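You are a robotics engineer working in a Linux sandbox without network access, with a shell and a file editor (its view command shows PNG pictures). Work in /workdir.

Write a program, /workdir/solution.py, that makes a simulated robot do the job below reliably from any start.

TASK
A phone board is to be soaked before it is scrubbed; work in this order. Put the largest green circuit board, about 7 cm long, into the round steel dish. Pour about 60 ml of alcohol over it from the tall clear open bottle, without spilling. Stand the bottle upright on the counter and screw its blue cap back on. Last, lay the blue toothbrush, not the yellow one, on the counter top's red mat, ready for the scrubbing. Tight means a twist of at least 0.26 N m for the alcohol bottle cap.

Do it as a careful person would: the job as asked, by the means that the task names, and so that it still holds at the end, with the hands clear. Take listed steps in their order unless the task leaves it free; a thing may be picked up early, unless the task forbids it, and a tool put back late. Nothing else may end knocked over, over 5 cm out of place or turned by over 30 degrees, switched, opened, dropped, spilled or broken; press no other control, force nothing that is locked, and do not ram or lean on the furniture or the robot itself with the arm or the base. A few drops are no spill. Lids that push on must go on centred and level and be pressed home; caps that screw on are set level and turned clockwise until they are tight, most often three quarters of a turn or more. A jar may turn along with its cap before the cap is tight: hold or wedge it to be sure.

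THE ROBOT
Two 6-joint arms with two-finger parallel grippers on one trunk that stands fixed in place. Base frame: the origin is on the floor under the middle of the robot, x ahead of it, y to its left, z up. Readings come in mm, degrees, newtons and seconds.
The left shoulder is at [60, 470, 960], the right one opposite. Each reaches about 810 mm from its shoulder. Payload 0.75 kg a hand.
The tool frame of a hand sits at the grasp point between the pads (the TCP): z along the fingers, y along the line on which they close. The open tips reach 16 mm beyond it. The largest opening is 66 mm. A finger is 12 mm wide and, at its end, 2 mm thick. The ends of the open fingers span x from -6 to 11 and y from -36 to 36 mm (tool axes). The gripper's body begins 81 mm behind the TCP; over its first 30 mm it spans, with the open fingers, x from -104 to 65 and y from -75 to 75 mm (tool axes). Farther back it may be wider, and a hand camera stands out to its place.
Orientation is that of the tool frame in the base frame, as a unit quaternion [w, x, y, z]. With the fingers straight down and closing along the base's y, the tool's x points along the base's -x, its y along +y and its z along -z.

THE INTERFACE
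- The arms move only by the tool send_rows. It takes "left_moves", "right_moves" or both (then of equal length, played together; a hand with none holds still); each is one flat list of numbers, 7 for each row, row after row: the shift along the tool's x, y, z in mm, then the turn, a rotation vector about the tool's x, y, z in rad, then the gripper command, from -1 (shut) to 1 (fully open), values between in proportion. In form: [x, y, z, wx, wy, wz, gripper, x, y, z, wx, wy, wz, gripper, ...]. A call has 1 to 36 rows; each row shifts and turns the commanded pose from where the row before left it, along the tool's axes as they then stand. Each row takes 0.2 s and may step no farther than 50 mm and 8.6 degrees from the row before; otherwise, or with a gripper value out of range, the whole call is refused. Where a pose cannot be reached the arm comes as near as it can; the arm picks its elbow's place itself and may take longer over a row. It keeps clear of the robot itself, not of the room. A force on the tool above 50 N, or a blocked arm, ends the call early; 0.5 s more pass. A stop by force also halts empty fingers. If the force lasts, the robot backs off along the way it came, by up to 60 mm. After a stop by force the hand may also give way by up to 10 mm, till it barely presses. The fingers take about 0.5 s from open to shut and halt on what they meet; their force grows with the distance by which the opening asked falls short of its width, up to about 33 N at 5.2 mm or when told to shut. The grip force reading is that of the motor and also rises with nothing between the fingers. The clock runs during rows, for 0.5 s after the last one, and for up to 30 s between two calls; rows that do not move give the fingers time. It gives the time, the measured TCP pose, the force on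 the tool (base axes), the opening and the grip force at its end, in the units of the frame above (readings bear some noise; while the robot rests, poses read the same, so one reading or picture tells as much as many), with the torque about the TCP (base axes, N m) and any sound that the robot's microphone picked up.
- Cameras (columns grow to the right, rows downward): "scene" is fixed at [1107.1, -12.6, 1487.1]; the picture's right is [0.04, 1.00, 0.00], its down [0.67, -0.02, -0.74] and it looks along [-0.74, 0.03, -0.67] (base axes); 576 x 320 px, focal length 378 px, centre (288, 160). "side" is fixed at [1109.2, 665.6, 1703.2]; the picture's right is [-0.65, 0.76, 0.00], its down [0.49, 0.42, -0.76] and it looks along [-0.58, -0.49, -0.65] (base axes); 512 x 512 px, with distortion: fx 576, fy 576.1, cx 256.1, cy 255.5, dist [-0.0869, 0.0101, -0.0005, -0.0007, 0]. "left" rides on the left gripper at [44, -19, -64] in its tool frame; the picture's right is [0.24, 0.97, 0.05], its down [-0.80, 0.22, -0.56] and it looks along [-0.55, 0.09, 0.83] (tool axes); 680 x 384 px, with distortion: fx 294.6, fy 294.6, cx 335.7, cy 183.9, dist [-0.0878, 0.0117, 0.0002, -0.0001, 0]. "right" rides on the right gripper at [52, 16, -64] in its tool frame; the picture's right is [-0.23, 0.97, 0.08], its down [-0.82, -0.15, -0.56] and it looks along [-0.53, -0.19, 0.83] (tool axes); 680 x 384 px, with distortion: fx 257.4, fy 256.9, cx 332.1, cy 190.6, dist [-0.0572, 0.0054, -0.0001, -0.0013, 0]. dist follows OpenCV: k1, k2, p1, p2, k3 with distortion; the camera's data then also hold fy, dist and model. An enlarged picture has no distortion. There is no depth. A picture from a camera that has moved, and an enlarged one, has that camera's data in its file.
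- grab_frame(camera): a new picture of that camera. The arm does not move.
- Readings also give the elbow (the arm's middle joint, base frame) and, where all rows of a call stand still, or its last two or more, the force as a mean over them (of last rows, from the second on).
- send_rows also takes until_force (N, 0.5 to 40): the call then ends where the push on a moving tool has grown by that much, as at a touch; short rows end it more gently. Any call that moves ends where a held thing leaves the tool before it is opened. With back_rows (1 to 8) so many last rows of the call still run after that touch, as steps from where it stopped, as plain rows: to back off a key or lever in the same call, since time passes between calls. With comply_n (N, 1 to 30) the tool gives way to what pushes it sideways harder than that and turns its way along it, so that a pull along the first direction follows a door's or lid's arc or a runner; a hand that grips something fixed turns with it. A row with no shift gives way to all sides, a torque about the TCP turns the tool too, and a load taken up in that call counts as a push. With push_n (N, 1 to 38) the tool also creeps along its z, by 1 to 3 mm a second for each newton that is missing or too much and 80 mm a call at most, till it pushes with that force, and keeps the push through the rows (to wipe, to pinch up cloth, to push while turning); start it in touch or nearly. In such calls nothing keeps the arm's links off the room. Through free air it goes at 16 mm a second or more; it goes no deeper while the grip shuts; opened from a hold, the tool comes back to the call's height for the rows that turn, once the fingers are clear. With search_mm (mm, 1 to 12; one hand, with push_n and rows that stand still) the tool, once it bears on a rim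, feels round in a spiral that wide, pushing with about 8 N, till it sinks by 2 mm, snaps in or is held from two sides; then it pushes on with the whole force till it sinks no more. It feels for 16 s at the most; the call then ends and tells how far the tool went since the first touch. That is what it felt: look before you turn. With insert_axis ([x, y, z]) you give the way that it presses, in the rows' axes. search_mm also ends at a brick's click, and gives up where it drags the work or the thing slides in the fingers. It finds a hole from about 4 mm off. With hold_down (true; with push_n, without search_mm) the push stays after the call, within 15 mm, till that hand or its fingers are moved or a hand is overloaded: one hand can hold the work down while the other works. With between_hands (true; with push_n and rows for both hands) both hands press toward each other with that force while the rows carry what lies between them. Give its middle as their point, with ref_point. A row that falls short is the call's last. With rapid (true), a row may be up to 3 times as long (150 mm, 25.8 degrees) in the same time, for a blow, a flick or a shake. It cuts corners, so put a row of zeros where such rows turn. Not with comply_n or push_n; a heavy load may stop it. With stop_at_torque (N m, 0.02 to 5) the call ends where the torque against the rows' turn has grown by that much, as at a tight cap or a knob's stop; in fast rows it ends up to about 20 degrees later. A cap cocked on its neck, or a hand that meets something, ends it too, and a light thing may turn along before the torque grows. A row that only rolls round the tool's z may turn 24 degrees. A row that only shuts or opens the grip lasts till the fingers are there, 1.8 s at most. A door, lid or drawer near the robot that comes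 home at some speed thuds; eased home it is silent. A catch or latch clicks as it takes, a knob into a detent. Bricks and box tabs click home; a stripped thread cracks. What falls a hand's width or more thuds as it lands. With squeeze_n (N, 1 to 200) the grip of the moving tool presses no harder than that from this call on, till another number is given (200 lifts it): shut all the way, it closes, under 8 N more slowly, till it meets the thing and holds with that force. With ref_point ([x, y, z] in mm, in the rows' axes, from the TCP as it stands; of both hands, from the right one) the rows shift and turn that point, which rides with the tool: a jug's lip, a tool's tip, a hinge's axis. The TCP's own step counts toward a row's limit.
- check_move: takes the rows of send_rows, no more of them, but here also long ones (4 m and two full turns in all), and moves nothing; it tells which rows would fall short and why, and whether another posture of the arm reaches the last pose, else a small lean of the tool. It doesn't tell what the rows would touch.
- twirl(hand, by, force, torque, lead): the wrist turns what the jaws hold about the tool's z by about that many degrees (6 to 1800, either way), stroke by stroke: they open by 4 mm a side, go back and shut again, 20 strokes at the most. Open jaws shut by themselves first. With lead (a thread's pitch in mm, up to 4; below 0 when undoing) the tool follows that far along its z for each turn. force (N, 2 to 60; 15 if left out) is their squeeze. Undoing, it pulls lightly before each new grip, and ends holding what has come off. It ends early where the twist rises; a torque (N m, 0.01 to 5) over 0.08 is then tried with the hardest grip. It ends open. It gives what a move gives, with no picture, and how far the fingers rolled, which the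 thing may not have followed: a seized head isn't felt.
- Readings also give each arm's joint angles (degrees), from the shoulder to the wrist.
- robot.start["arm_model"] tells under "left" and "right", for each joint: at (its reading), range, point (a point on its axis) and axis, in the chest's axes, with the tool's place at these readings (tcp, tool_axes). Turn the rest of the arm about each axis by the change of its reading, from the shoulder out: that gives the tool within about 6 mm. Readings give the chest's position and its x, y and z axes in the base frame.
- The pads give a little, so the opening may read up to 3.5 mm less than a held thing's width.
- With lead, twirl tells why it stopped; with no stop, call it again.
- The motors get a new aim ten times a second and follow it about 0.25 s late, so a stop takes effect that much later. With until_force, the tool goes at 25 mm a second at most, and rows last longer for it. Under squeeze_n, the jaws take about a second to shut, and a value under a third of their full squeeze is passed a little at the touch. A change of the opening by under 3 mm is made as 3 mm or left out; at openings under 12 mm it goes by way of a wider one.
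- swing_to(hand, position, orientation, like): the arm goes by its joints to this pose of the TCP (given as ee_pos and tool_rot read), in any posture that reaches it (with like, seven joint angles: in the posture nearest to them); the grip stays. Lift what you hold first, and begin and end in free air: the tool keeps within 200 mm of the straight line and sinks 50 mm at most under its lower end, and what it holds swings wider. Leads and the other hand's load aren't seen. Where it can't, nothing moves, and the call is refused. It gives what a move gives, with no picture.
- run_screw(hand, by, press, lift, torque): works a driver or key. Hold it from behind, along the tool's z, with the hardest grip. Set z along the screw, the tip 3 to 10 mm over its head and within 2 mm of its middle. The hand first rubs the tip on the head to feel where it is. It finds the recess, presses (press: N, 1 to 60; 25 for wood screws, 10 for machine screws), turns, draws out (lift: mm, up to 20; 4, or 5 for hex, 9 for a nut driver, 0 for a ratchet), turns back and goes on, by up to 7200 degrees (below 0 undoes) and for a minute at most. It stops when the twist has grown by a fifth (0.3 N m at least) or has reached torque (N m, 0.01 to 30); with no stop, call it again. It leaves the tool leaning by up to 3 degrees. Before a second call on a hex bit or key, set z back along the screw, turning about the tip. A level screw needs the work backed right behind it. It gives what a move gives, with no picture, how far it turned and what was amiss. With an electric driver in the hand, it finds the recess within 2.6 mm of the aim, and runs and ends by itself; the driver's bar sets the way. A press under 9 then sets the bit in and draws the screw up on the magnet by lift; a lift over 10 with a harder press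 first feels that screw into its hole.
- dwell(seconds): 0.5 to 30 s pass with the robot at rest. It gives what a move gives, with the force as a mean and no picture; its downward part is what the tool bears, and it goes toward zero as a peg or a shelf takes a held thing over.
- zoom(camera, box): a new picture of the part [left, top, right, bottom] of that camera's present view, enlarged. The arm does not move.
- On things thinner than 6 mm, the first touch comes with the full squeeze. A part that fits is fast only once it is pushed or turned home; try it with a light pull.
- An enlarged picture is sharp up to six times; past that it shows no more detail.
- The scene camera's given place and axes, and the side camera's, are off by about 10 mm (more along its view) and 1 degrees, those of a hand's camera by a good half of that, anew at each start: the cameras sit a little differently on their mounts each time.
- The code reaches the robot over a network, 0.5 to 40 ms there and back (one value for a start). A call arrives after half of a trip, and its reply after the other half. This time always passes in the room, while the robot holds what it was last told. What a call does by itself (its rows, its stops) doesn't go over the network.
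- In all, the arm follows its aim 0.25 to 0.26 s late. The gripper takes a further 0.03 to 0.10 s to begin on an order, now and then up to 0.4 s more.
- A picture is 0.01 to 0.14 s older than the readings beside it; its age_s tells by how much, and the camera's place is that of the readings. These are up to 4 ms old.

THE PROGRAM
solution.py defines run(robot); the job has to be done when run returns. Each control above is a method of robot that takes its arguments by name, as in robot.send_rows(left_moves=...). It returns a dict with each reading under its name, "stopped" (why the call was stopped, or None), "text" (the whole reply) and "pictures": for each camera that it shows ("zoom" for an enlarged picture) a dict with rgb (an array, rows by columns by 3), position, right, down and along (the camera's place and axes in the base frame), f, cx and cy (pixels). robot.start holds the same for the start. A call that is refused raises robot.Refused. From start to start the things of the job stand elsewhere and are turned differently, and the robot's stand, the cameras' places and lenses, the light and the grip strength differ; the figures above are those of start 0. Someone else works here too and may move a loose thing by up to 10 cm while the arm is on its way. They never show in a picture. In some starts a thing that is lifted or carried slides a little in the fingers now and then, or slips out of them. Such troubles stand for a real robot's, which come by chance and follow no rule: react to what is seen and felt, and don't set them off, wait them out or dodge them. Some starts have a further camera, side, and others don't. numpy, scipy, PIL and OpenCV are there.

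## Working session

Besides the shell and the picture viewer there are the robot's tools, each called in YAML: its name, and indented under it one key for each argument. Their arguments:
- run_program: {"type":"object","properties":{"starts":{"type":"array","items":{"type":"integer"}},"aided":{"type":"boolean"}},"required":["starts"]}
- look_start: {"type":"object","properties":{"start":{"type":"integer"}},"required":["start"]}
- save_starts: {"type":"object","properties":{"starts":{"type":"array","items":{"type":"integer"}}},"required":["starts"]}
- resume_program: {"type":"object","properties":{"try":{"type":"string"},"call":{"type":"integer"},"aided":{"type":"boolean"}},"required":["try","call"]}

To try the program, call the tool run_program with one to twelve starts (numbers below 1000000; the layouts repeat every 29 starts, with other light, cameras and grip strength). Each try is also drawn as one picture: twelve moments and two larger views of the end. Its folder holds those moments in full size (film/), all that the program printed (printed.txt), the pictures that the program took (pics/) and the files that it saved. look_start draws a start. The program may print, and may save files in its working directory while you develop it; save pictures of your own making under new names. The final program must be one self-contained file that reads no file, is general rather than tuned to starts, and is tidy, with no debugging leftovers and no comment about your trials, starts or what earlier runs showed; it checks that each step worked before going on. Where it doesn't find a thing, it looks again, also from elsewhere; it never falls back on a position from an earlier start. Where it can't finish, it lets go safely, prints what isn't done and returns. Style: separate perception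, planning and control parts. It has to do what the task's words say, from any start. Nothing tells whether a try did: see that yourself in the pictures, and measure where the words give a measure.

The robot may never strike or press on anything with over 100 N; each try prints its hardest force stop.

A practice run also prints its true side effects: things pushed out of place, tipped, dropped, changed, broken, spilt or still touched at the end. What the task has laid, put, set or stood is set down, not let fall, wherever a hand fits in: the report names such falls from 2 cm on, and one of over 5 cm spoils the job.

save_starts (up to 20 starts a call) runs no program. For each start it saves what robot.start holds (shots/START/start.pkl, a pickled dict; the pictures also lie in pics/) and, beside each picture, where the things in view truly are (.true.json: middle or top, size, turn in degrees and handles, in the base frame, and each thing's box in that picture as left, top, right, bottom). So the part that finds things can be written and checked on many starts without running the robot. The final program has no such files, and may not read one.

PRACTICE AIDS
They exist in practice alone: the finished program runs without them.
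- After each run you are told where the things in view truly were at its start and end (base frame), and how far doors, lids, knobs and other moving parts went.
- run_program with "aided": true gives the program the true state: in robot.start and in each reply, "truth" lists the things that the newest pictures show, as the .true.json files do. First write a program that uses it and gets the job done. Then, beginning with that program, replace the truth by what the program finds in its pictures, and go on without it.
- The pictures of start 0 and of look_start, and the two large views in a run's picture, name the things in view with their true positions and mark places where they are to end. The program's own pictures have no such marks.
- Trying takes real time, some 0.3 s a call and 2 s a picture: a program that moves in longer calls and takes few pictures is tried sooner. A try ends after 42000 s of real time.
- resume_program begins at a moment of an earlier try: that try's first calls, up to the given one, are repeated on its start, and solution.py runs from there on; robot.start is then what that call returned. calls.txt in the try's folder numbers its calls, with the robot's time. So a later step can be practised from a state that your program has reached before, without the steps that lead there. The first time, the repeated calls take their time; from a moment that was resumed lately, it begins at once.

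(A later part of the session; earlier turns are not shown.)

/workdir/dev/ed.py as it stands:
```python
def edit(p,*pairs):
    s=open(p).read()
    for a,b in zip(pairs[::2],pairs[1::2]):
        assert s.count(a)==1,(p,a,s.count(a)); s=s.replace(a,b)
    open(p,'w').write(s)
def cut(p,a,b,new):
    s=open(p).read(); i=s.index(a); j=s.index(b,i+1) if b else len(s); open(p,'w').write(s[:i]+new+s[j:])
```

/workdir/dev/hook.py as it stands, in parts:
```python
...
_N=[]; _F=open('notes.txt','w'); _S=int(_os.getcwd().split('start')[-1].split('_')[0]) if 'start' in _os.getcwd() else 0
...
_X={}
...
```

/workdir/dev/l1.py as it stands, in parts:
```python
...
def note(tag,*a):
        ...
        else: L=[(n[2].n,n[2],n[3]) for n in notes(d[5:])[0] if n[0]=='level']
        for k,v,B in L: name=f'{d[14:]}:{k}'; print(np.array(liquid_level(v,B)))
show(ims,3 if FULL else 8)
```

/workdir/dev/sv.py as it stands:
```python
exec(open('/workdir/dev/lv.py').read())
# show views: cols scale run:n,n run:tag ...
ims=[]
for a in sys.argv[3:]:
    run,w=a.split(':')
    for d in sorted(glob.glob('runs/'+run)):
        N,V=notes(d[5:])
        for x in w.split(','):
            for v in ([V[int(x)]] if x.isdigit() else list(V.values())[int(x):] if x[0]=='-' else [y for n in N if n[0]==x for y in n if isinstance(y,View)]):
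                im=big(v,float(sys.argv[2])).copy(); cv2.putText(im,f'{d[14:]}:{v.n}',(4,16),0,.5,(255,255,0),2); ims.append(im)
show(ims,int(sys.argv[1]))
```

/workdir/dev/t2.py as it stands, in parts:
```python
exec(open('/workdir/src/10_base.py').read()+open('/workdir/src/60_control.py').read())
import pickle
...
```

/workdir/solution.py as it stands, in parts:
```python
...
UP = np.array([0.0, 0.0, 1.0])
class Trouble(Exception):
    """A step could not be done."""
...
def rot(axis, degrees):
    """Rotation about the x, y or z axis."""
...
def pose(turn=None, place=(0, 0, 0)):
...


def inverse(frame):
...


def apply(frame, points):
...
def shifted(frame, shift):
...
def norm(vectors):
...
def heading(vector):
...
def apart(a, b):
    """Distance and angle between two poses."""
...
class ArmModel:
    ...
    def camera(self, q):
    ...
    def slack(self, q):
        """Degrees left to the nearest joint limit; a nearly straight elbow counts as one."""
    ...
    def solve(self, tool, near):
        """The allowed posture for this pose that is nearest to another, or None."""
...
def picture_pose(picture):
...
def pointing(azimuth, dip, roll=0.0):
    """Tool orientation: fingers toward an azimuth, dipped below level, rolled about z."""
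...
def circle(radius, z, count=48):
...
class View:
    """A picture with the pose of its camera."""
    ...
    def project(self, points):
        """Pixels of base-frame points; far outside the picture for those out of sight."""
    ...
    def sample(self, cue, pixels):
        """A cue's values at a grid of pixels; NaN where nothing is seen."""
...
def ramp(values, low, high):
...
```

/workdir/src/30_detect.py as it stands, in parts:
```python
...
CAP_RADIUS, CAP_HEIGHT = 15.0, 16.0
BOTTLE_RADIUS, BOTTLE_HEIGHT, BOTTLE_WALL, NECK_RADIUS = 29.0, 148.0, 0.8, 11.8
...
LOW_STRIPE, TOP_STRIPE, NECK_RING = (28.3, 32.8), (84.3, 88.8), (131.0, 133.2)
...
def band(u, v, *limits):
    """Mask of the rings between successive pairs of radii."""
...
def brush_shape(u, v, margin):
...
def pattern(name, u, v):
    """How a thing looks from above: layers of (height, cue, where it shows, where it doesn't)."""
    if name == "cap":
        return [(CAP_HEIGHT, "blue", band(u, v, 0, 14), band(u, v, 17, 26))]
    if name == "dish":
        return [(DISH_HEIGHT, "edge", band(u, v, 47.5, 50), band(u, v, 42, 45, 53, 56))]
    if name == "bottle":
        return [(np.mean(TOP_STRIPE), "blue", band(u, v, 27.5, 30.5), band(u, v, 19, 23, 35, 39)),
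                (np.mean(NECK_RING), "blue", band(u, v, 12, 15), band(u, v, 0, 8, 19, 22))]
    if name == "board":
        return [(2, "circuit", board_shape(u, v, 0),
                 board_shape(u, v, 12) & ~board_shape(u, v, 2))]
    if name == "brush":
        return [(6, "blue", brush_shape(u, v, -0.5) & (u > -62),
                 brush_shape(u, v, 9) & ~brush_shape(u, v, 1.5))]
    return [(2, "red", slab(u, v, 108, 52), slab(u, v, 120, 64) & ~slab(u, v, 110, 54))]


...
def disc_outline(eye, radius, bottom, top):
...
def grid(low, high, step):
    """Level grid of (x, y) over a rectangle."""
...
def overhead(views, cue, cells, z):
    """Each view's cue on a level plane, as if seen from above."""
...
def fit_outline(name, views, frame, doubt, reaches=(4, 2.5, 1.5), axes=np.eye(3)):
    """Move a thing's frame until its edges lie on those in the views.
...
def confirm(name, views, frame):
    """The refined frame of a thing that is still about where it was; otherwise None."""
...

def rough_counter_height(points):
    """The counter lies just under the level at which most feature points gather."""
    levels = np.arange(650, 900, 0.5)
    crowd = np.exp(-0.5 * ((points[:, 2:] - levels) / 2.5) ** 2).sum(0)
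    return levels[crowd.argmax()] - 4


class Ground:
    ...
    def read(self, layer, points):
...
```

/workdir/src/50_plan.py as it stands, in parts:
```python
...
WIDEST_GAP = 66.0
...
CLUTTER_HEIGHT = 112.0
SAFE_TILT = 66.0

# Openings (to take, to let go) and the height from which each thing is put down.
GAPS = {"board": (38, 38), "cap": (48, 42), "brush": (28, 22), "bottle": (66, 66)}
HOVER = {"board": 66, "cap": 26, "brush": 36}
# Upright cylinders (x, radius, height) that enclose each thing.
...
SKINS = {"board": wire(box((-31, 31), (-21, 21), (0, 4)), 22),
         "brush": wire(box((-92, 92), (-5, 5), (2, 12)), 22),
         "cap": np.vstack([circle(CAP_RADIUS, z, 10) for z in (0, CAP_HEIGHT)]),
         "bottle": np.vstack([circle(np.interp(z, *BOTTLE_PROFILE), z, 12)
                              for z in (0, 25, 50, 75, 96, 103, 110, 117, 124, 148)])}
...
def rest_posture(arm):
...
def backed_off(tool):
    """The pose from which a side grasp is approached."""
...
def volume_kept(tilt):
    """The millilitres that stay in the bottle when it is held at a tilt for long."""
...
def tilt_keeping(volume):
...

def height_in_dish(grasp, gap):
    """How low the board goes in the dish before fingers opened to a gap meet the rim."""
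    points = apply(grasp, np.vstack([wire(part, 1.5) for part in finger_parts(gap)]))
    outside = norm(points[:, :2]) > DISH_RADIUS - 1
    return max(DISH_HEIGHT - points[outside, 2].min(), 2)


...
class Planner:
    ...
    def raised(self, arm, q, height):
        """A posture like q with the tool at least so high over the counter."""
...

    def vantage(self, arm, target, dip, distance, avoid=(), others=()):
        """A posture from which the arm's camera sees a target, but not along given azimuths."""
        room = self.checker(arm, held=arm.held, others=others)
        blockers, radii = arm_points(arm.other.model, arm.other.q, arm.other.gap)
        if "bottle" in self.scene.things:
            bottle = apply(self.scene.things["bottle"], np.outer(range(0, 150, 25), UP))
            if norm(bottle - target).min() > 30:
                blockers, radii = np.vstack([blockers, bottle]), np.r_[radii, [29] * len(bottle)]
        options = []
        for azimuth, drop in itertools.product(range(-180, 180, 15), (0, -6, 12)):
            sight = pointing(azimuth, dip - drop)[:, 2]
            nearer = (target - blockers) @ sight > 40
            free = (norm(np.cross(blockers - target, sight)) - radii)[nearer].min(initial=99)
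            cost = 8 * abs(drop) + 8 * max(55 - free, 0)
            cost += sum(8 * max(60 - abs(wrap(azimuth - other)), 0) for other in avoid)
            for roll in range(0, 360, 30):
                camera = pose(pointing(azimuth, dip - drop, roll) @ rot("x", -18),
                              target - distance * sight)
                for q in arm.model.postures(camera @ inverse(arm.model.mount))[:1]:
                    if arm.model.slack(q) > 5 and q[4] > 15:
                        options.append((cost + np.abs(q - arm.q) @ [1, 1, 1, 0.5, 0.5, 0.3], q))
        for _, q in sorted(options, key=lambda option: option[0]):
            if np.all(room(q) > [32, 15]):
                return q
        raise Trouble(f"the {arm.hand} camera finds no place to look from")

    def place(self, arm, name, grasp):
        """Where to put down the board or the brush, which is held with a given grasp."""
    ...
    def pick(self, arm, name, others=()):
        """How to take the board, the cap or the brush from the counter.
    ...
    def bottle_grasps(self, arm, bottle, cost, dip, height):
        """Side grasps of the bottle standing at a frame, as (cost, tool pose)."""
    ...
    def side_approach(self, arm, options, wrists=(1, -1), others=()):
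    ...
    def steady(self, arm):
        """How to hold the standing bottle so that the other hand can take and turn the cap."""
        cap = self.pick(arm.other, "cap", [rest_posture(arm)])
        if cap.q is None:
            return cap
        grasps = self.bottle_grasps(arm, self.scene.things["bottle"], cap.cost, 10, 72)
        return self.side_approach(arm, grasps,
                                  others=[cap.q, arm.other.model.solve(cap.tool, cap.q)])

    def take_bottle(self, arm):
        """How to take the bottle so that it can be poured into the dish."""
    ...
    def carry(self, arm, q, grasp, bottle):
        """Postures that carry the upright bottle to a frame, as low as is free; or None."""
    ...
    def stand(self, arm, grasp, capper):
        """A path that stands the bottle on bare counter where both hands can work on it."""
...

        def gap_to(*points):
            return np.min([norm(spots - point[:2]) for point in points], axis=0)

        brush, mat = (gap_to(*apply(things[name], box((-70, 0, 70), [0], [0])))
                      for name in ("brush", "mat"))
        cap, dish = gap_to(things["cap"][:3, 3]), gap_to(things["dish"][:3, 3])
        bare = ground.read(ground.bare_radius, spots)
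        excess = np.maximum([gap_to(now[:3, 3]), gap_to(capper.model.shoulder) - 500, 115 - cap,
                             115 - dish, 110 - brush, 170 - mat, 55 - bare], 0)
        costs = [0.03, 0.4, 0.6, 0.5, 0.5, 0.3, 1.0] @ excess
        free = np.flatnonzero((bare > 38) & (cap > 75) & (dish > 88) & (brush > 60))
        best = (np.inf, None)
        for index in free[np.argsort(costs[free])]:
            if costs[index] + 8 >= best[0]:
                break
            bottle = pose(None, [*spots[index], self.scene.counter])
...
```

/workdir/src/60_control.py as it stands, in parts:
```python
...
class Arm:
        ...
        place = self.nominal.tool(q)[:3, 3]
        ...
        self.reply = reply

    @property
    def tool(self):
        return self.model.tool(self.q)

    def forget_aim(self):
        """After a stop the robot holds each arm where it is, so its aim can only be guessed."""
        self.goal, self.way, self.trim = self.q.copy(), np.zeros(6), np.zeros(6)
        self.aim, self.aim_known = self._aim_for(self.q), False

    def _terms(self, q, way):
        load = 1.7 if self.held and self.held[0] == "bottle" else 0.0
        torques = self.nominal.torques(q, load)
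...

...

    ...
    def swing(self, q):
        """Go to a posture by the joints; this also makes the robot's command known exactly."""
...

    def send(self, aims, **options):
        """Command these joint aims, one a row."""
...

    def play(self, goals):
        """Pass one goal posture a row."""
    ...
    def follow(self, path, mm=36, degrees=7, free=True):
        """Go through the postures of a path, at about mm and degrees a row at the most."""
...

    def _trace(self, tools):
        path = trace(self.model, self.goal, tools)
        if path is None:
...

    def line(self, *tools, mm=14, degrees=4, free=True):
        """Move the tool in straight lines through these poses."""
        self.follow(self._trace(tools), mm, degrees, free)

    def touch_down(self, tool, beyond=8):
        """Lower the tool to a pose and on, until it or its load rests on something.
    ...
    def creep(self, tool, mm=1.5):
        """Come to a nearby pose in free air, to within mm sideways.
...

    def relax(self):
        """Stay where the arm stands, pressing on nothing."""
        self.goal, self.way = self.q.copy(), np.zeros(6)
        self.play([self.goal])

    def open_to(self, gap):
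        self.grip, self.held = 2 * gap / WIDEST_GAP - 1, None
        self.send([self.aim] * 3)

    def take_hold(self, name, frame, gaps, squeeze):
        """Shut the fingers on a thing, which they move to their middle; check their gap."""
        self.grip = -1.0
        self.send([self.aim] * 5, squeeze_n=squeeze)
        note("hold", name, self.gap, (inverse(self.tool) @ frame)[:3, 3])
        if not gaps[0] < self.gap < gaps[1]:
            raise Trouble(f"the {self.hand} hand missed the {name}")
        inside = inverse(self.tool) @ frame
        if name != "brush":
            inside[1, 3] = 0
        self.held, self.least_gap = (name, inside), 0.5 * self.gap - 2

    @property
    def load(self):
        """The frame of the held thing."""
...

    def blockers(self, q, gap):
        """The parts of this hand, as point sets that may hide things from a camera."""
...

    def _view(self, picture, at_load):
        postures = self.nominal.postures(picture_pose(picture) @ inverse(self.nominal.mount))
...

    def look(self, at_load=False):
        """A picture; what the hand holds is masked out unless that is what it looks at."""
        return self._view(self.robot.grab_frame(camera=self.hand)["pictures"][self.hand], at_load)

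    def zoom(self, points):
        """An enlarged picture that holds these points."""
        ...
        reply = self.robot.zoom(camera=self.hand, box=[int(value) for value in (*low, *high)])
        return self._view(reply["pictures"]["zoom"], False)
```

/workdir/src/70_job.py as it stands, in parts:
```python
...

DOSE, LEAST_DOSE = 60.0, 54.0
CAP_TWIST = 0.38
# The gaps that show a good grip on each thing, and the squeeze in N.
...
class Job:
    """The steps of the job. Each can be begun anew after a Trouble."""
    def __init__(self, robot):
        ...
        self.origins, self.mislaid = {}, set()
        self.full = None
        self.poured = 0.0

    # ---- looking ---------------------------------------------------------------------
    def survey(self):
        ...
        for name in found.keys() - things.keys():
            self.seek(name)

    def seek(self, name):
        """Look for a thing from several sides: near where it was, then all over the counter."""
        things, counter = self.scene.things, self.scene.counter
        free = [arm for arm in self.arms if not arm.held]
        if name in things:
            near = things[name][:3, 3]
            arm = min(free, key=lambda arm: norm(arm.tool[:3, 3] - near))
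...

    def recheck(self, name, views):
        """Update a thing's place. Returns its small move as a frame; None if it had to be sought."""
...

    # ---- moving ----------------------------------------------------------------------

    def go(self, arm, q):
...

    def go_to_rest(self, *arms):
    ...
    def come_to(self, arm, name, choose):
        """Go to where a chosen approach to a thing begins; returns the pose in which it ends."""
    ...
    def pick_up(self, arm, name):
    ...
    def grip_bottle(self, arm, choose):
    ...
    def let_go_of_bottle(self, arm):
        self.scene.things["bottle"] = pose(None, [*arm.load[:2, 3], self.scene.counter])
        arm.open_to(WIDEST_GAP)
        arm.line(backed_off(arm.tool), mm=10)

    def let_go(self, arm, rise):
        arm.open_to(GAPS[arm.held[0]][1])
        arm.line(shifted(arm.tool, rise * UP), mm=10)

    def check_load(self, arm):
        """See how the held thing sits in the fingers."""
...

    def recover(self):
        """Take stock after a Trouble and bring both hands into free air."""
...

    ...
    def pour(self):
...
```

```bash
cd /workdir && export OMP_NUM_THREADS=1 && cat > src/40_level.py <<'E'

def far_wall(view, bottle, angles, heights):
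    """The inside of the bottle's far wall, seen through its shoulder and rolled out flat.

    Returns its log colours (heights by angles) and a mask of what is in sight.
    """
    eye = apply(inverse(bottle), view.eye)
    around, z = np.meshgrid(np.radians(heading(-eye) + angles), heights)
    radius = BOTTLE_RADIUS - BOTTLE_WALL / 2
    points = np.stack([radius * np.cos(around), radius * np.sin(around), z], -1)
    rays = eye - points
    across = -2 * (points * rays)[..., :2].sum(-1) / (rays[..., :2] ** 2).sum(-1)
    over_label = z + across * rays[..., 2] > TOP_STRIPE[1] + 2
    pixels = view.project(apply(bottle, points)).astype(np.float32)
    logs = np.log(cv2.remap(view.rgb, pixels, None, cv2.INTER_CUBIC) + np.float32(10))
    return logs, over_label & np.isfinite(view.sample("dark", pixels))


def line_scores(evidence, angles, step):
    """For each row of a rolled-out wall, the mean evidence along its best slanted circle."""
    rows, columns = np.indices(evidence.shape, np.float32)
    scores = []
    for slant in np.arange(-3, 3.1, 0.25) / step:
        lines = cv2.remap(evidence.astype(np.float32), columns,
                          rows + np.float32(slant * np.sin(np.radians(angles))), cv2.INTER_LINEAR)
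        scores.append(np.nansum(lines, 1) / (np.isfinite(lines).sum(1) + 0.2 * len(angles)))
    return np.max(scores, 0)


def volume_seen(view, bottle, least, most, step=0.2):
    """The millilitres in the upright bottle, within limits; None if they don't show clearly.

    The label hides the level from the side. From above, the liquid shows against the far
    wall as a step to a lighter, greener shade, which is measured from the label's top stripe.
    """
    bottle, support = fit_outline("bottle", [view], bottle, [3, 3, 3, 2, 2, 0], (7, 4, 2, 1.5))
    angles, heights = np.arange(-50, 50, 0.5), np.arange(16, 92, step)
    logs, in_sight = far_wall(view, bottle, angles, heights)

    def drop(picture, mm, columns):
        return -ndimage.gaussian_filter(picture, (mm / step, columns), (1, 0)) / step

    light = ndimage.gaussian_filter(logs.mean(2), 1)
    stripe = line_scores(ramp(drop(light, 0.5, 1), 0, 1), angles, step)
    stripe = heights[np.argmax(stripe * (np.abs(heights - TOP_STRIPE[0] - 1) < 3))]
    volumes = (heights + TOP_STRIPE[0] - stripe - 2) * np.pi * (BOTTLE_RADIUS - 1) ** 2 / 1000
    unlettered = cv2.morphologyEx(light, cv2.MORPH_CLOSE,
                                  cv2.getStructuringElement(cv2.MORPH_ELLIPSE, (15, 15)))
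    evidence = (np.clip(drop(unlettered, 0.4, 2) / 0.12, -1, 1)
                + np.clip(drop(logs @ [-1, 1.4, -0.4], 1, 4) / 0.025, -1, 1))
    scores = line_scores(np.where(in_sight, evidence, np.nan), angles, step)
    scores *= (least < volumes) & (volumes < most) & (heights < stripe - 3)
    volume = volumes[scores.argmax()]
    margin = scores.max() - scores[np.abs(volumes - volume) > 6].max()
    note("wall", support, stripe, volume, scores.max(), margin, lambda: (logs, in_sight, drop(unlettered, 0.4, 2), drop(logs @ [-1, 1.4, -0.4], 1, 4), scores))
    return volume if support > 0.5 and margin > 0.25 else None


E
python - <<'E'
exec(open('/workdir/dev/ed.py').read())
edit('/workdir/dev/l1.py','print(np.array(liquid_level(v,B)))','print(volume_seen(v,B,0,250))')
edit('/workdir/src/30_detect.py','''    if name == "bottle":
        return "blueness", np.vstack([''','''    if name == "neck":
        return "blueness", disc_outline(eye, CAP_RADIUS, *NECK_RING)
    if name == "bottle":
        return "blueness", np.vstack([''',
'''def rough_counter_height''','''def board_in_dish(view, dish):
    """Whether the dish's smooth floor shows the board's many small parts."""
    cells = grid([-22, -22], [22, 22], 1)
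    busy = overhead([view], "edge", cells + dish[:2, 3], dish[2, 3] + 4)[0][band(*cells.T, 0, 22)]
    note("busy", np.nansum(busy) / max(np.isfinite(busy).sum(), 300), np.isfinite(busy).mean())
    return np.nansum(busy) > 0.55 * max(np.isfinite(busy).sum(), 300)


def over_mat(views, brush):
    """Whether the mat shows all round where the brush lies or is to lie."""
    cells = grid([-100, -24], [100, 24], 2)
    around = cells[~brush_shape(*np.moveaxis(cells, -1, 0), 9)]
    points = apply(brush, np.insert(around, 2, 0, axis=1))[None]
    red = np.array([view.sample("red", view.project(points)) for view in views])
    note("red", np.nansum(red) / max(np.isfinite(red).sum(), 150), np.isfinite(red).sum())
    return np.nansum(red) > 0.85 * max(np.isfinite(red).sum(), 150)


def rough_counter_height''')
edit('/workdir/src/50_plan.py','''def height_in_dish''','''def volume_after(volume, tilts, lag):
    """What is left after one row at each tilt; lag is the excess that clings to the lip."""
    for tilt in tilts:
        volume -= ROW_SECONDS * WEIR_FLOW * max(volume - volume_kept(tilt) - lag, 0) ** 2
    return volume


def dose_tilts(volume, rest, lag):
    """Tilts, one a row, that pour a volume down to a rest: the slow way in and the way out."""
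    brim = tilt_keeping(volume)

    def profile(top):
        return ([*np.arange(brim - 3, brim), *np.linspace(brim, top, int((top - brim) / 0.36) + 2)],
                [*[top] * 14, *(top - np.cumsum([1, 2, 3, 3, 3, 3]))])

    def excess(top):
        way_in, way_out = profile(top)
        return volume_after(volume, [*way_in, *[top] * PAUSE_ROWS, *way_out], lag) - rest

    return profile(min(brim + np.arange(0.5, 13, 0.05), key=lambda top: abs(excess(top))))


def height_in_dish''','SAFE_TILT = 66.0\n','SAFE_TILT = 66.0\nROW_SECONDS, PAUSE_ROWS = 0.2, 4\n# The flow over the lip in ml/s for each squared millilitre of excess, and the usual lag in ml.\nWEIR_FLOW, LIP_LAG = 0.009, 5.0\n',
'''        cap = self.pick(arm.other, "cap", [rest_posture(arm)])
        if cap.q is None:
            return cap
        grasps = self.bottle_grasps(arm, self.scene.things["bottle"], cap.cost, 10, 72)
        return self.side_approach(arm, grasps,
                                  others=[cap.q, arm.other.model.solve(cap.tool, cap.q)])
''','''        cost, others = 0, []
        if "cap" in self.scene.things:
            cap = self.pick(arm.other, "cap", [rest_posture(arm)])
            if cap.q is None:
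                return cap
            cost, others = cap.cost, [cap.q, arm.other.model.solve(cap.tool, cap.q)]
        grasps = self.bottle_grasps(arm, self.scene.things["bottle"], cost, 10, 72)
        return self.side_approach(arm, grasps, others=others)
''','gap_to(capper.model.shoulder) - 500','gap_to(capper.model.shoulder) - 480')
cut('/workdir/src/60_control.py','    def relax','    def open_to','''    def relax(self):
        """Stay where the arm stands, pressing on nothing."""
        self.goal, self.way = self.q.copy(), np.zeros(6)
        self.play([self.goal])

    def roll(self, degrees, rows, **options):
        """Turn the tool about its z, leaving the rest of the arm to the robot's own feel.

        Returns the twist on the tool in N m.
        """
        row = [0.0] * 5 + [float(np.radians(degrees) / rows), self.grip]
        moves = {self.hand + "_moves": row * rows + [0.0] * 6 + [self.grip]}
        self.read(self.robot.send_rows(**moves, **options))
        self.forget_aim()
        if self.reply["stopped"]:
            self.other.read(self.reply)
            self.other.forget_aim()
        note("roll", degrees, self.q[5], self.tool, self.gap, self.reply[self.hand + "_wrist_torque"][2], self.reply["stopped"])
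        return -self.tool[:3, 2] @ self.reply[self.hand + "_wrist_torque"]

''')
cut('/workdir/src/60_control.py','    def _view','    def look','''    def _view(self, picture, hiders):
        postures = self.nominal.postures(picture_pose(picture) @ inverse(self.nominal.mount))
        q = min(postures, key=lambda p: np.abs(p - self.q).sum(), default=self.q)
        view = View(picture, self.model.camera(q), self.hand, q, self.gap)
        view.blockers = self.blockers(q, self.gap)[:4] + hiders
        note("view", view)
        return view

''')
edit('/workdir/src/60_control.py','''        return self._view(self.robot.grab_frame(camera=self.hand)["pictures"][self.hand], at_load)''','''        hiders = self.other.blockers(self.other.q, self.other.gap)
        if self.held and not at_load:
            hiders.append(apply(self.load, SKINS[self.held[0]]))
        return self._view(self.robot.grab_frame(camera=self.hand)["pictures"][self.hand], hiders)''',
'reply["pictures"]["zoom"], False)','reply["pictures"]["zoom"], [])')
cut('/workdir/src/70_job.py','    def recover',None,'''    def set_bottle_down(self, arm, path):
        """Carry the bottle along a path that ends on the counter, and let go of it there."""
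        tool = arm.model.tool(path[-1])
        arm.follow([q for q in path if arm.model.tool(q)[2, 3] > tool[2, 3] + 6], 12, 4)
        arm.creep(shifted(tool, 7 * UP), 3)
        arm.touch_down(tool)
        self.let_go_of_bottle(arm)

    def recover(self):
        """Take stock after a Trouble and bring the hands into free air."""
        for arm in (self.right, self.left):
            arm.read(self.robot.dwell(seconds=1))
            if arm.held and arm.gap < arm.least_gap:
                self.scene.things[arm.held[0]] = self.on_counter(arm.load)
                self.mislaid.add(arm.held[0])
                arm.held = None
            height = arm.tool[2, 3] - self.scene.counter
            if arm is self.holder("bottle"):
                if "bottle" in self.scene.things:
                    continue
                arm.line(shifted(arm.tool, np.clip(self.scene.counter + 30 - arm.load[2, 3], 2, 30) * UP))
            elif arm.tool[2, 2] > -0.6 and height < BOTTLE_HEIGHT:
                arm.open_to(WIDEST_GAP)
                if norm((self.scene.things["bottle"] - arm.tool)[:2, 3]) < 50:
                    arm.line(backed_off(arm.tool), mm=10)
            else:
                if not arm.held and arm.grip == -1:
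                    arm.open_to(min(arm.gap + 8, WIDEST_GAP))
                arm.follow([self.plan.raised(arm, arm.q, height + 45)], 10)
            arm.regain_aim()

    # ---- board -----------------------------------------------------------------------

    def put_board_in_dish(self):
        arm = self.holder("board")
        if arm is None:
            arm = min(self.arms, key=lambda arm: self.plan.pick(arm, "board").cost)
            self.go_to_rest(arm.other)
            if "board" in self.mislaid and self.board_is_in(arm):
                return
            self.pick_up(arm, "board")
        self.check_load(arm)
        tool = self.come_to(arm, "dish", lambda: self.plan.place(arm, "board", arm.grasp))
        tool = tool @ arm.held[1]
        self.check_load(arm)
        arm.creep(shifted(tool @ arm.grasp, 14 * UP), 2.5)
        if arm.touch_down(tool @ arm.grasp) > 10:
            raise Trouble("the board doesn't go into the dish")
        self.let_go(arm, 60)
        if not self.board_is_in(arm):
            raise Trouble("the board isn't in the dish")

    def board_is_in(self, arm):
        view = self.watch(arm, "dish", 72, 250)
        note("in dish", view)
        inside = board_in_dish(view, self.scene.things["dish"])
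        if inside:
            del self.scene.things["board"]
        return inside

    # ---- alcohol ---------------------------------------------------------------------

    def pour_alcohol(self):
        arm = self.holder("bottle")
        if arm is None:
            self.go_to_rest(*self.arms)
            arm = self.right if self.plan.take_bottle(self.right).cost < 20 else min(
                self.arms, key=lambda arm: self.plan.take_bottle(arm).cost)
            self.grip_bottle(arm, lambda: self.plan.take_bottle(arm))
        frames = self.bring_to_dish(arm)
        if self.volume is None:
            self.volume = self.full = self.measure(arm, DOSE, 200)
            if self.volume is None:
                raise Trouble("the level in the bottle can't be seen")
        for _ in range(3):
            if self.full - self.volume >= LEAST_DOSE:
                return
            tilts = self.tip(arm, frames)
            expected = volume_after(self.volume, tilts, self.lag)
            seen = self.measure(arm, expected - 22, min(expected + 35, self.volume + 3))
            note("POURED", self.volume, expected, seen, max(tilts), self.lag, np.array(tilts)[:0], lambda: tilts)
            if seen is not None:
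                self.lag = min(np.arange(-20, 40, 0.5),
                               key=lambda lag: abs(volume_after(self.volume, tilts, lag) - seen))
            self.volume = expected if seen is None else seen
        if self.full - self.volume < LEAST_DOSE:
            raise Trouble(f"only {self.full - self.volume:.0f} ml are poured")

    def bring_to_dish(self, arm):
        """Hold the bottle upright beside the dish; returns its frames by tilt for the pour."""
        self.go_to_rest(arm.other)
        self.check_load(arm)
        frames = self.plan.pour(arm, arm.goal, arm.grasp)
        if frames is None:
            raise Trouble("the bottle can't be brought over the dish")
        arm.follow(self.plan.carry(arm, arm.goal, arm.grasp, frames(0)), 12, 4)
        self.check_load(arm)
        self.swept = arm.path([frames(tilt) @ arm.grasp for tilt in range(0, 97, 8)])[::2]
        self.go(arm.other, self.lookout(arm))
        return frames

    def lookout(self, arm, avoid=()):
        """The posture from which the other hand watches this one pour."""
        return self.plan.vantage(arm.other, apply(arm.load, 70 * UP), 52, 250, avoid, self.swept)

    def measure(self, arm, least, most):
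        """The millilitres in the bottle that this arm holds upright, seen by the other; or None."""
        avoid = []
        for _ in range(3):
            if avoid:
                self.go(arm.other, self.lookout(arm, avoid))
            view = arm.other.zoom(apply(arm.load, 1.15 * SKINS["bottle"]))
            note("level", view, arm.load)
            volume = volume_seen(view, arm.load, least, most)
            if volume is not None:
                return volume
            avoid.append(heading(arm.load[:3, 3] - view.eye))
        return None

    def tip(self, arm, frames):
        """Pour what is missing of the dose and right the bottle; returns the rows' tilts."""
        way_in, way_out = dose_tilts(self.volume, self.full - DOSE, self.lag)
        dish, tilt = self.scene.things["dish"], 0

        def turn_to(goal):
            tilts = np.linspace(tilt, goal, int(abs(goal - tilt) / 6) + 2)[1:]
            arm.line(*[frames(t) @ arm.grasp for t in tilts])
            return goal

        def rows(tilts):
            arm.play([arm.path([frames(t) @ arm.grasp])[-1] for t in tilts])
            return tilts[-1]

        try:
            for goal in (30, way_in[0] - 2):
                tilt = turn_to(goal)
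                self.check_load(arm)
                found = confirm("dish", [arm.other.look()], dish)
                if found is None or apart(found, dish)[0] > 9:
                    self.mislaid.add("dish")
                    raise Trouble("the dish was moved")
            tilt = rows(way_in)
            errors = [arm.tilt - tilt]
            note("top", tilt, arm.tilt, arm)
            tilt = rows(way_out)
        finally:
            turn_to(0)
        self.check_load(arm)
        return np.add([*way_in, *way_in[-1:] * PAUSE_ROWS, *way_out], errors[0])

    def stand_bottle(self):
        arm = self.holder("bottle")
        if arm:
            self.go_to_rest(arm.other)
            self.check_load(arm)
            path = self.plan.stand(arm, arm.grasp, self.right) or self.way_back(arm)
            self.set_bottle_down(arm, path)
            if self.recheck("bottle", [arm.look()]) is not None:
                return
        self.seek("bottle")

    def way_back(self, arm):
        """The path that returns the bottle to where it was taken from."""
        path = self.plan.carry(arm, arm.goal, arm.grasp, self.origins["bottle"])
        if path is None:
            raise Trouble("there is no place to stand the bottle")
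        return path

    # ---- cap -------------------------------------------------------------------------

    def screw_cap_on(self):
        holder, capper = self.left, self.right
        if not holder.held:
            self.go_to_rest(capper)
            self.grip_bottle(holder, lambda: self.plan.steady(holder))
            self.scene.things["bottle"] = self.on_counter(holder.load)
        if not capper.held:
            self.pick_up(capper, "cap")
        self.seat_cap(capper)
        self.tighten(capper)
        capper.open_to(WIDEST_GAP)
        capper.line(shifted(capper.tool, 26 * UP), mm=10)
        capper.regain_aim()
        note("capped", capper.look())
        self.go_to_rest(capper)
        self.let_go_of_bottle(holder)
        self.go_to_rest(holder)

    def seat_cap(self, arm):
        """Set the cap on the neck, with the wrist wound back for a whole turn."""
        bottle = self.scene.things["bottle"]
        outward = heading(bottle[:3, 3] - arm.model.shoulder)

        def over_lip(height):
            turn = pointing(outward, 90, -160)
            return pose(turn, apply(bottle, (BOTTLE_HEIGHT + height) * UP) - turn @ arm.held[1][:3, 3])

        self.go(arm, arm.model.postures(over_lip(HOVER["cap"]))[0])
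        self.check_load(arm)
        for height in (14, 5):
            found, support = fit_outline("neck", [arm.look()], bottle, [3, 3, 0, 0, 0, 0], (6, 3, 1.5))
            note("neck", support, (found - bottle)[:3, 3])
            bottle = found if support > 0.4 else bottle
            arm.creep(over_lip(height), 0.3 * height)
        arm.roll(0, 2, push_n=8, search_mm=5, squeeze_n=200)
        note("seated", arm.load[2, 3] - bottle[2, 3], arm.reply)
        if arm.load[2, 3] > bottle[2, 3] + BOTTLE_HEIGHT - 4.5:
            raise Trouble("the cap doesn't go onto the neck")

    def tighten(self, arm):
        """Turn the seated cap home, then on in small steps until the twist shows it tight."""
        for _ in range(4):
            room = 160 - arm.q[5]
            arm.roll(room, int(room / 10) + 1, push_n=5, stop_at_torque=0.2)
            if arm.reply["stopped"]:
                twists = []
                while len(twists) < 14 and arm.q[5] < 172:
                    twists.append(arm.roll(1, 1))
                    if twists[-1] > CAP_TWIST or (len(twists) > 4 and min(twists[-4:]) > 0.4):
                        return
            if arm.q[5] > 120:
                arm.grip = 0.3
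                arm.roll(0, 3)
                arm.roll(-180, 15)
                arm.grip = -1.0
                arm.roll(0, 5)
        raise Trouble("the cap doesn't get tight")

    # ---- brush -----------------------------------------------------------------------

    def lay_brush_on_mat(self):
        arm = self.right
        if not arm.held:
            self.pick_up(arm, "brush")
        choice = self.plan.place(arm, "brush", arm.grasp)
        if choice.q is None:
            raise Trouble("the mat is out of reach")
        self.go(arm, choice.q)
        self.check_load(arm)
        if not over_mat([arm.look()], self.on_counter(choice.tool @ arm.held[1])):
            self.mislaid.add("mat")
            raise Trouble("the mat was moved")
        arm.creep(shifted(choice.tool, 8 * UP), 3)
        arm.touch_down(choice.tool)
        self.let_go(arm, 40)
        self.scene.things["brush"][2, 3] += 2
        view = self.watch(arm, "brush", 62, 300)
        note("on mat", view)
        if not over_mat([view], self.scene.things["brush"]):
            raise Trouble("the brush isn't on the mat")
        self.go_to_rest(arm)


def run(robot):
    job = Job(robot)
    for step in (job.survey, job.put_board_in_dish, job.pour_alcohol, job.stand_bottle, job.screw_cap_on,
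                 job.lay_brush_on_mat):
        note("step", step.__name__, job)
        for attempt in range(5):
            try:
                if attempt:
                    job.recover()
                    for name in job.mislaid & {"dish", "mat", "bottle"}:
                        job.seek(name)
                step()
                break
            except Trouble as trouble:
                note("TROUBLE", str(trouble))
                print(step.__name__, str(trouble)[:90])
        else:
            return
''')
edit('/workdir/src/70_job.py','DOSE, LEAST_DOSE = 60.0, 54.0\nCAP_TWIST = 0.38','DOSE, LEAST_DOSE = 60.0, 54.0\nCAP_TWIST = 0.52',
'''        self.full = None
        self.poured = 0.0
''','''        self.full = self.volume = None
        self.lag, self.swept = LIP_LAG, []
''',
'''        free = [arm for arm in self.arms if not arm.held]
''','''        free = [arm for arm in self.arms if not arm.held]
        self.mislaid.discard(name)
''',
'''            self.seek(name)
            self.mislaid.remove(name)
''','''            self.seek(name)
''',
'''    # ---- moving ---''','''    def watch(self, arm, name, dip, distance):
        """A picture from some way off that shows a thing in its known place."""
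        arm.open_to(WIDEST_GAP)
        for _ in range(3):
            self.go(arm, self.plan.vantage(arm, self.scene.things[name][:3, 3], dip, distance))
            view = arm.look()
            if self.recheck(name, [view]) is not None:
                return view
        raise Trouble(f"the {name} can't be seen well")

    def on_counter(self, frame):
        """The level frame on the counter under a frame."""
        return pose(rot("z", heading(frame[:3, 0])), [*frame[:2, 3], self.scene.counter])

    # ---- moving ---''',
'''pose(None, [*arm.load[:2, 3], self.scene.counter])
        arm.open_to(WIDEST_GAP)
        arm.line(backed_off(arm.tool), mm=10)
''','''self.on_counter(arm.load)
        arm.open_to(WIDEST_GAP)
        arm.line(backed_off(arm.tool), mm=10)
        arm.regain_aim()
''',
'''    def let_go(self, arm, rise):
''','''    def let_go(self, arm, rise):
        self.scene.things[arm.held[0]] = self.on_counter(arm.load)
        self.mislaid.add(arm.held[0])
''')
s=open('/workdir/src/60_control.py').read().replace('self._trace(','self.path(').replace('def _trace(self, tools):\n','def path(self, tools):\n        """Postures that lead in straight lines through these tool poses."""\n'); open('/workdir/src/60_control.py','w').write(s)
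edit('/workdir/src/60_control.py','''    def send(self''','''    def regain_aim(self):
        if not self.aim_known:
            self.swing(self.q)

    def send(self''','''    def blockers(''','''    @property
    def grasp(self):
        """The tool's pose in the frame of the held thing."""
        return inverse(self.held[1])

    @property
    def tilt(self):
        """How far the held thing leans from upright."""
        return np.degrees(np.arccos(self.load[2, 2]))

    def blockers(''')
E
cat > dev/x1.py <<'E'
def _top(tilt,t,arm):
    T={o['name']:o for o in arm.reply.get('truth') or []}; b=T.get('alcohol bottle')
    if b: note('true tilt',b['tilt'],b['foot_top_z'],b['centre'],apply(arm.load,74*UP))
    note('pouring',arm.other.look())
def _poured(*a): _N.append(('tilts',0,a[-1]()))
_X.update(top=_top,POURED=_poured)
E
cat src/*.py dev/hook.py dev/x1.py > solution.py; cat > tmp/a.py <<'E'
exec(open('/workdir/dev/lv.py').read())
import time
for V,R in ((130,70),(160,100),(100,92)):
    t=time.time(); a,b=dose_tilts(V,R,5); print(np.array(a),len(b),b[-1],time.time()-t)
E
python tmp/a.py; python -c "import ast;ast.parse(open('solution.py').read())"
```

```text
[80.8  81.8  82.8  83.8  84.15 84.5  84.86 85.21 85.57 85.92 86.27 86.63 86.98 87.34 87.69 88.05 88.4  88.75 89.11 89.46 89.82 90.17 90.52 90.88 91.23 91.59 91.94 92.3 ] 20 77.2950586325808 0.17144513130187988
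[77.83 78.83 79.83 80.83 81.19 81.54 81.9  82.25 82.61 82.96 83.32 83.67 84.02 84.38 84.73 85.09 85.44 85.8  86.15 86.5  86.86 87.21 87.57 87.92 88.28 88.63 88.98] 20 73.98466034812574 0.1714920997619629
[83.77 84.77 85.77 86.77 87.13 87.49 87.84 88.2  88.56 88.92 89.27] 20 74.2723675804609 0.17069697380065918
```

```bash
cd /workdir && python - <<'E'
exec(open('/workdir/dev/ed.py').read())
edit('/workdir/src/50_plan.py','''avoid=(), others=()):
        """A posture from which the arm's camera sees a target, but not along given azimuths."""''','''avoid=(), others=(), beside=None):
        """A posture from which the arm's camera sees a target, but not along given azimuths.

        beside is a second point that is to show in the picture, to one side of the target.
        """''','''                for q in arm.model.postures(camera @ inverse(arm.model.mount))[:1]:
                    if arm.model.slack(q) > 5 and q[4] > 15:
                        options.append((cost + np.abs(q - arm.q) @ [1, 1, 1, 0.5, 0.5, 0.3], q))
''','''                _, y, z = apply(inverse(camera), target if beside is None else beside)
                total = cost + 2000 * max(abs(y / z + 0.3) - 0.12, 0)
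                for q in arm.model.postures(camera @ inverse(arm.model.mount))[:1]:
                    if arm.model.slack(q) > 5 and q[4] > 15:
                        options.append((total + np.abs(q - arm.q) @ [1, 1, 1, 0.5, 0.5, 0.3], q))
''')
E
cat src/*.py dev/hook.py dev/x1.py > solution.py
```

```text
(no output)
```

run_program:
  starts: [21,2]
  aided: true

```text
start 21: the program ran to its end; ended at 358 s after 204 calls; force stops 0; side effects: none; picture: runs/023_start21/film.png
truly, at the start (base frame, mm): donor board middle [410.0, 194.0, 776.0], turned 96.0 degrees; steel wash dish middle [454.0, 71.0, 796.0], turned 65.0 degrees; alcohol bottle middle [317.0, -79.0, 848.0], turned 29.0 degrees; repair counter top [623.0, 127.0, 775.0], turned 90.0 degrees; old toothbrush middle [400.0, -235.0, 782.0], turned -93.0 degrees; red heat mat top [573.0, -116.0, 776.0], turned 90.0 degrees; alcohol bottle cap middle [347.0, -180.0, 782.0], turned 83.0 degrees; dispenser dish middle [593.0, -347.0, 873.0], slid to -0.0 (shut 0.0, open 5.0); alcohol dispenser middle [593.0, -347.0, 819.0], turned 120.0 degrees; flux tub lid middle [627.0, -269.0, 804.0], turned 75.0 degrees; flux tub middle [627.0, -269.0, 790.0], turned 75.0 degrees; toothbrush middle [634.0, -117.0, 784.0], turned 91.0 degrees; hot-air station plug middle [588.0, -433.0, 807.0], turned 90.0 degrees; cross screwdriver middle [621.0, 34.0, 831.0], turned 90.0 degrees; black glue cap middle [542.0, 124.0, 787.0], turned -90.0 degrees; black glue tube middle [542.0, 79.0, 782.0], turned -90.0 degrees
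truly, at the end (base frame, mm): donor board middle [454.0, 69.0, 780.0], turned 101.0 degrees; steel wash dish middle [455.0, 69.0, 796.0], turned 65.0 degrees; alcohol bottle middle [322.0, -69.0, 848.0], turned 46.0 degrees; repair counter top [623.0, 127.0, 775.0], turned 90.0 degrees; old toothbrush middle [577.0, -116.0, 784.0], turned -89.0 degrees; red heat mat top [570.0, -117.0, 776.0], turned 90.0 degrees; dispenser dish middle [593.0, -347.0, 873.0], slid to -0.0 (shut 0.0, open 5.0); cell charger plug middle [577.0, 385.0, 807.0], turned 90.0 degrees; UV lamp plug middle [576.0, 473.0, 807.0], turned 90.0 degrees; hot-air station plug middle [588.0, -433.0, 807.0], turned 90.0 degrees; sponge middle [512.0, -537.0, 791.0]; alcohol bottle cap middle [322.0, -69.0, 918.0], turned -31.0 degrees; screen warmer plug middle [577.0, 296.0, 807.0], turned 90.0 degrees; alcohol dispenser middle [593.0, -347.0, 819.0], turned 120.0 degrees; flux tub lid middle [627.0, -269.0, 804.0], turned 75.0 degrees; cell charger cord middle [652.0, 397.0, 795.0]
truly, parts that move: dispenser dish slides from 0 (shut) to 5 (open) mm: -0 at the start, -0 to -0 on the way, -0 at the end

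start 2: the program ran to its end; ended at 406 s after 220 calls; force stops 0; side effects: old toothbrush is still touched; picture: runs/023_start2/film.png
truly, at the start (base frame, mm): donor board middle [347.0, 354.0, 779.0], turned 123.0 degrees; steel wash dish middle [450.0, 104.0, 799.0], turned 74.0 degrees; alcohol bottle middle [417.0, -85.0, 851.0], turned -177.0 degrees; repair counter top [646.0, 172.0, 778.0], turned 94.0 degrees; old toothbrush middle [467.0, -425.0, 785.0], turned -110.0 degrees; red heat mat top [611.0, -74.0, 779.0], turned 94.0 degrees; alcohol bottle cap middle [401.0, -155.0, 785.0], turned 63.0 degrees; black glue cap middle [565.0, 160.0, 789.0], turned -86.0 degrees; black glue tube middle [568.0, 119.0, 784.0], turned -86.0 degrees; clear glue cap middle [600.0, 162.0, 789.0], turned -86.0 degrees; clear glue tube middle [603.0, 122.0, 784.0], turned -86.0 degrees; hex screwdriver middle [645.0, 144.0, 828.0], turned 94.0 degrees; tripoint screwdriver middle [649.0, 126.0, 828.0], turned 94.0 degrees; cross screwdriver middle [650.0, 82.0, 828.0], turned 94.0 degrees; star screwdriver middle [651.0, 103.0, 828.0], turned 94.0 degrees; screwdriver block middle [649.0, 114.0, 797.0], turned 94.0 degrees
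truly, at the end (base frame, mm): donor board middle [454.0, 99.0, 783.0], turned 131.0 degrees; steel wash dish middle [451.0, 103.0, 799.0], turned 75.0 degrees; alcohol bottle middle [364.0, -44.0, 851.0], turned -162.0 degrees; repair counter top [646.0, 172.0, 778.0], turned 94.0 degrees; old toothbrush middle [560.0, -102.0, 1007.0], turned -84.0 degrees; red heat mat top [611.0, -74.0, 779.0], turned 94.0 degrees; alcohol bottle cap middle [364.0, -44.0, 921.0], turned -56.0 degrees; dispenser dish middle [644.0, -293.0, 876.0], slid to -0.0 (shut 0.0, open 5.0); flux tub lid middle [680.0, -222.0, 807.0], turned 94.0 degrees; alcohol dispenser middle [644.0, -293.0, 822.0], turned 105.0 degrees; toothbrush middle [673.0, -70.0, 787.0], turned 95.0 degrees; flux tub middle [680.0, -222.0, 793.0], turned 94.0 degrees; flat screwdriver middle [721.0, -68.0, 784.0], turned 93.0 degrees; camera flex cable middle [741.0, -160.0, 781.0], turned -176.0 degrees; cross screwdriver middle [650.0, 82.0, 828.0], turned 94.0 degrees; squeezed-out glue tube middle [741.0, -67.0, 784.0], turned 96.0 degrees
truly, parts that move: dispenser dish slides from 0 (shut) to 5 (open) mm: -0 at the start, -0 to -0 on the way, -0 at the end
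lay_brush_on_mat the mat was moved
lay_brush_on_mat the mat is out of reach
lay_brush_on_mat the mat is out of reach
lay_brush_on_mat the mat is out of reach
lay_brush_on_mat the mat is out of reach
```

```bash
cd /workdir; export OMP_NUM_THREADS=1; grep -v -e ' touch ' -e ' creep ' -e locate runs/023_start21/notes.txt | cut -c1-170; echo; grep -v -e ' touch ' -e ' creep ' -e confirm -e fingers runs/023_start2/notes.txt | tail -n +8| cut -c1-170; python dev/sv.py 2 1 '023*:pouring,in dish'
```

```text
0 0 step survey 
52 91.3 step put_board_in_dish 
56 112.9 confirm board 0.94 1.00 [-0. -0.  0.] 1.06
59 116.1 confirm board 0.88 1.00 [-0.1 -0.   0. ] 0.12
70 132.3 hold board 31.90 [ 7.4  0.6 17.7]
72 134.3 fingers board 0.79 [ 0.   0.2 -0.7] [-0.  -0.7 -0.3]
74 137.5 confirm dish inf 0.96 [-0.7  0.4  0. ] 0.00
75 137.5 fingers board 0.79 [0.  0.3 0. ] [-0.  -0.3 -0.1]
86 153.8 confirm dish inf 1.00 [ 1.3 -2.4  0. ] 0.00
86 153.8 in dish V86
86 153.8 busy 0.83 1.00
86 153.8 step pour_alcohol 
90 162.7 confirm bottle inf 0.96 [0.8 0.6 2.2] 0.00
92 164.3 confirm bottle inf 0.93 [-0.1 -0.1  0.4] 0.00
96 170.8 hold bottle 53.60 [59.  -0.6 19.6]
97 170.8 fingers bottle 0.93 [ 0.3 -0.5 -0.8] [-0.1  0.7  0.1]
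99 175.8 fingers bottle 0.98 [0.4 0.4 0.2] [-0.1 -0.   0.2]
101 179.9 level V101 [499.4 -15.  782.9]
101 179.9 wall 0.94 86.20 129.31 1.19 0.79 
103 182.9 fingers bottle 0.94 [-0.1 -0.2  0. ] [-0.  0.  0.]
104 182.9 confirm dish inf 1.00 [-0.3 -0.   0. ] 0.00
106 186.7 fingers bottle 0.95 [ 0.  -0.1 -0.1] [-0.1  0.   0.2]
107 186.7 confirm dish inf 0.94 [-0.5  0.   0. ] 0.00
108 193.2 top 92.36 92.47 
108 193.2 true tilt 92 [812.0, 883.0] [500.0, -8.0, 848.0] [498.3  -7.6 846.2]
109 193.2 pouring V109
112 203.1 fingers bottle 0.96 [-0.2  0.3  0.1] [ 0.   0.  -0.1]
113 203.1 level V113 [501.3 -13.3 787.2]
113 203.1 wall 0.94 85.60 70.69 1.55 1.38 
113 203.1 POURED 129.31 68.53 70.69 92.47 5.00 [] 
113 203.1 step stand_bottle 
115 207.3 fingers bottle 0.98 [ 0.1 -0.2  0. ] [ 0.   0.1 -0. ]
115 207.3 stand 13.28
125 224.2 confirm bottle inf 0.94 [0.2 1.4 2.4] 0.00
125 224.2 step screw_cap_on 
129 233.9 confirm bottle inf 0.92 [-1.  -1.4 -0.4] 0.00
131 235.5 confirm bottle inf 0.94 [0.1 0.3 0.5] 0.00
135 242.2 hold bottle 52.80 [69.9 -0.5  7.8]
138 246.3 confirm cap inf 1.00 [0.1 0.4 0. ] 0.00
141 249.4 confirm cap inf 1.00 [0.3 0.4 0. ] 0.00
147 259.4 hold cap 28.40 [-0.1 -2.3 16.5]
150 268.7 fingers cap 0.38 [-0.3 -0.  -0.6] [-0.  -0.1  0. ]
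151 268.7 neck 0.75 [ 0.4 -0.4  0. ]
155 273.4 neck 0.62 [0.2 0.2 0. ]
159 287.4 roll 0 -158.60 [319.4 -73.  927.9] 27.80 -0.02 stopped in row 3 (right hand): it sank and bears again, or is held from two sides; the commanded pose is now the 
159 287.4 seated 138.97 stopped in row 3 (right hand): it sank and bears again, or is held from two sides; the commanded pose is now the measured one | t: 287.4 / the rig
160 293.9 roll 318.60 113.00 [320.2 -72.6 925. ] 27.80 -0.13 stopped in row 28 (right hand): the torque grew by the amount asked; the commanded pose is now the measured o
161 294.8 roll 1 113.00 [320.2 -72.6 925. ] 27.80 -0.07 None
162 295.7 roll 1 113.40 [320.1 -72.6 925. ] 27.80 0.12 None
163 296.6 roll 1 114.00 [320.1 -72.6 925. ] 27.80 0.30 None
164 297.6 roll 1 114.10 [320.1 -72.6 925. ] 27.80 0.44 None
165 298.5 roll 1 114.50 [320.  -72.6 925. ] 27.80 0.75 None
169 302.2 capped V169
174 315.9 step lay_brush_on_mat 
177 319.9 confirm brush inf 0.83 [ 0.6 -0.   0. ] 0.53
180 323.0 confirm brush inf 0.66 [-1.1  0.   0. ] 1.09
187 333.3 hold brush 14.50 [-36.8  -0.6  16.1]
190 338.2 fingers brush 0.12 [-0.3  0.1 -0.2] [ 0.  24.3  8. ]
191 338.2 red 1.00 158
203 354.9 confirm brush inf 0.96 [-1. -0.  0.] 0.99
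203 354.9 on mat V203
203 354.9 red 1.00 884

52 91.1 step put_board_in_dish 
70 132.4 hold board 32.00 [ 9.5 -1.1 18.2]
86 154.3 in dish V86
86 154.3 busy 0.77 1.00
86 154.3 step pour_alcohol 
96 171.6 hold bottle 52.80 [58.9  0.3 20. ]
101 179.6 level V101 [512.9  40.9 788.2]
101 179.6 wall 0.90 85.60 140.64 1.56 1.11 
108 193.0 top 91.05 91.11 
108 193.0 true tilt 91 [814.0, 892.0] [515.0, 38.0, 853.0] [510.6  45.6 851.7]
109 193.0 pouring V109
113 203.0 level V113 [513.7  42.4 790.7]
113 203.0 wall 0.90 85.20 83.50 1.48 1.07 
113 203.0 POURED 140.64 80.31 83.50 91.11 5.00 [] 
113 203.0 step stand_bottle 
115 207.0 stand 26.31
125 223.9 step screw_cap_on 
135 241.6 hold bottle 52.00 [71.  -1.1  8. ]
151 265.2 hold cap 28.40 [-0.7 -0.1 17.4]
155 274.4 neck 0.92 [0.1 1.6 0. ]
159 279.1 neck 0.75 [ 0.1 -0.   0. ]
163 301.6 roll 0 -164.50 [366.3 -40.8 932.4] 28.00 -0.04 None
163 301.6 seated 138.38 None | t: 301.6 / the right tool went since the first touch: [1.3, 1.4, -0.3]
164 308.0 roll 324.50 103.40 [362.8 -43.1 928.9] 28.00 -0.06 stopped in row 30 (right hand): the torque grew by the amount asked; the commanded pose is now the measured o
165 309.4 roll 1 103.50 [362.9 -42.8 928.9] 28.00 0.15 None
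166 310.3 roll 1 104.50 [363.  -42.9 928.9] 28.00 0.09 None
167 311.2 roll 1 105.60 [363.  -42.9 928.9] 28.00 0.11 None
168 312.1 roll 1 106.40 [362.9 -42.8 928.9] 28.00 0.12 None
169 313.0 roll 1 107.40 [363.  -42.9 928.9] 28.00 0.11 None
170 314.0 roll 1 108.40 [363.  -42.9 928.9] 28.00 0.07 None
171 314.9 roll 1 109.50 [363.  -42.9 928.9] 28.00 0.09 None
172 315.8 roll 1 109.70 [362.9 -42.8 928.9] 28.00 0.27 None
173 316.7 roll 1 110.10 [362.6 -42.6 928.9] 28.00 0.59 None
177 320.5 capped V177
182 333.9 step lay_brush_on_mat 
196 353.8 hold brush 14.40 [-34.   -0.9  29.6]
200 362.3 red 0.82 123
200 362.3 TROUBLE the mat was moved
208 382.2 locate mat 2 0.80 1.00 [610.  -66.  776.4] 96.00
208 382.2 TROUBLE the mat is out of reach
212 390.3 TROUBLE the mat is out of reach
216 398.1 TROUBLE the mat is out of reach
220 405.6 TROUBLE the mat is out of reach
```

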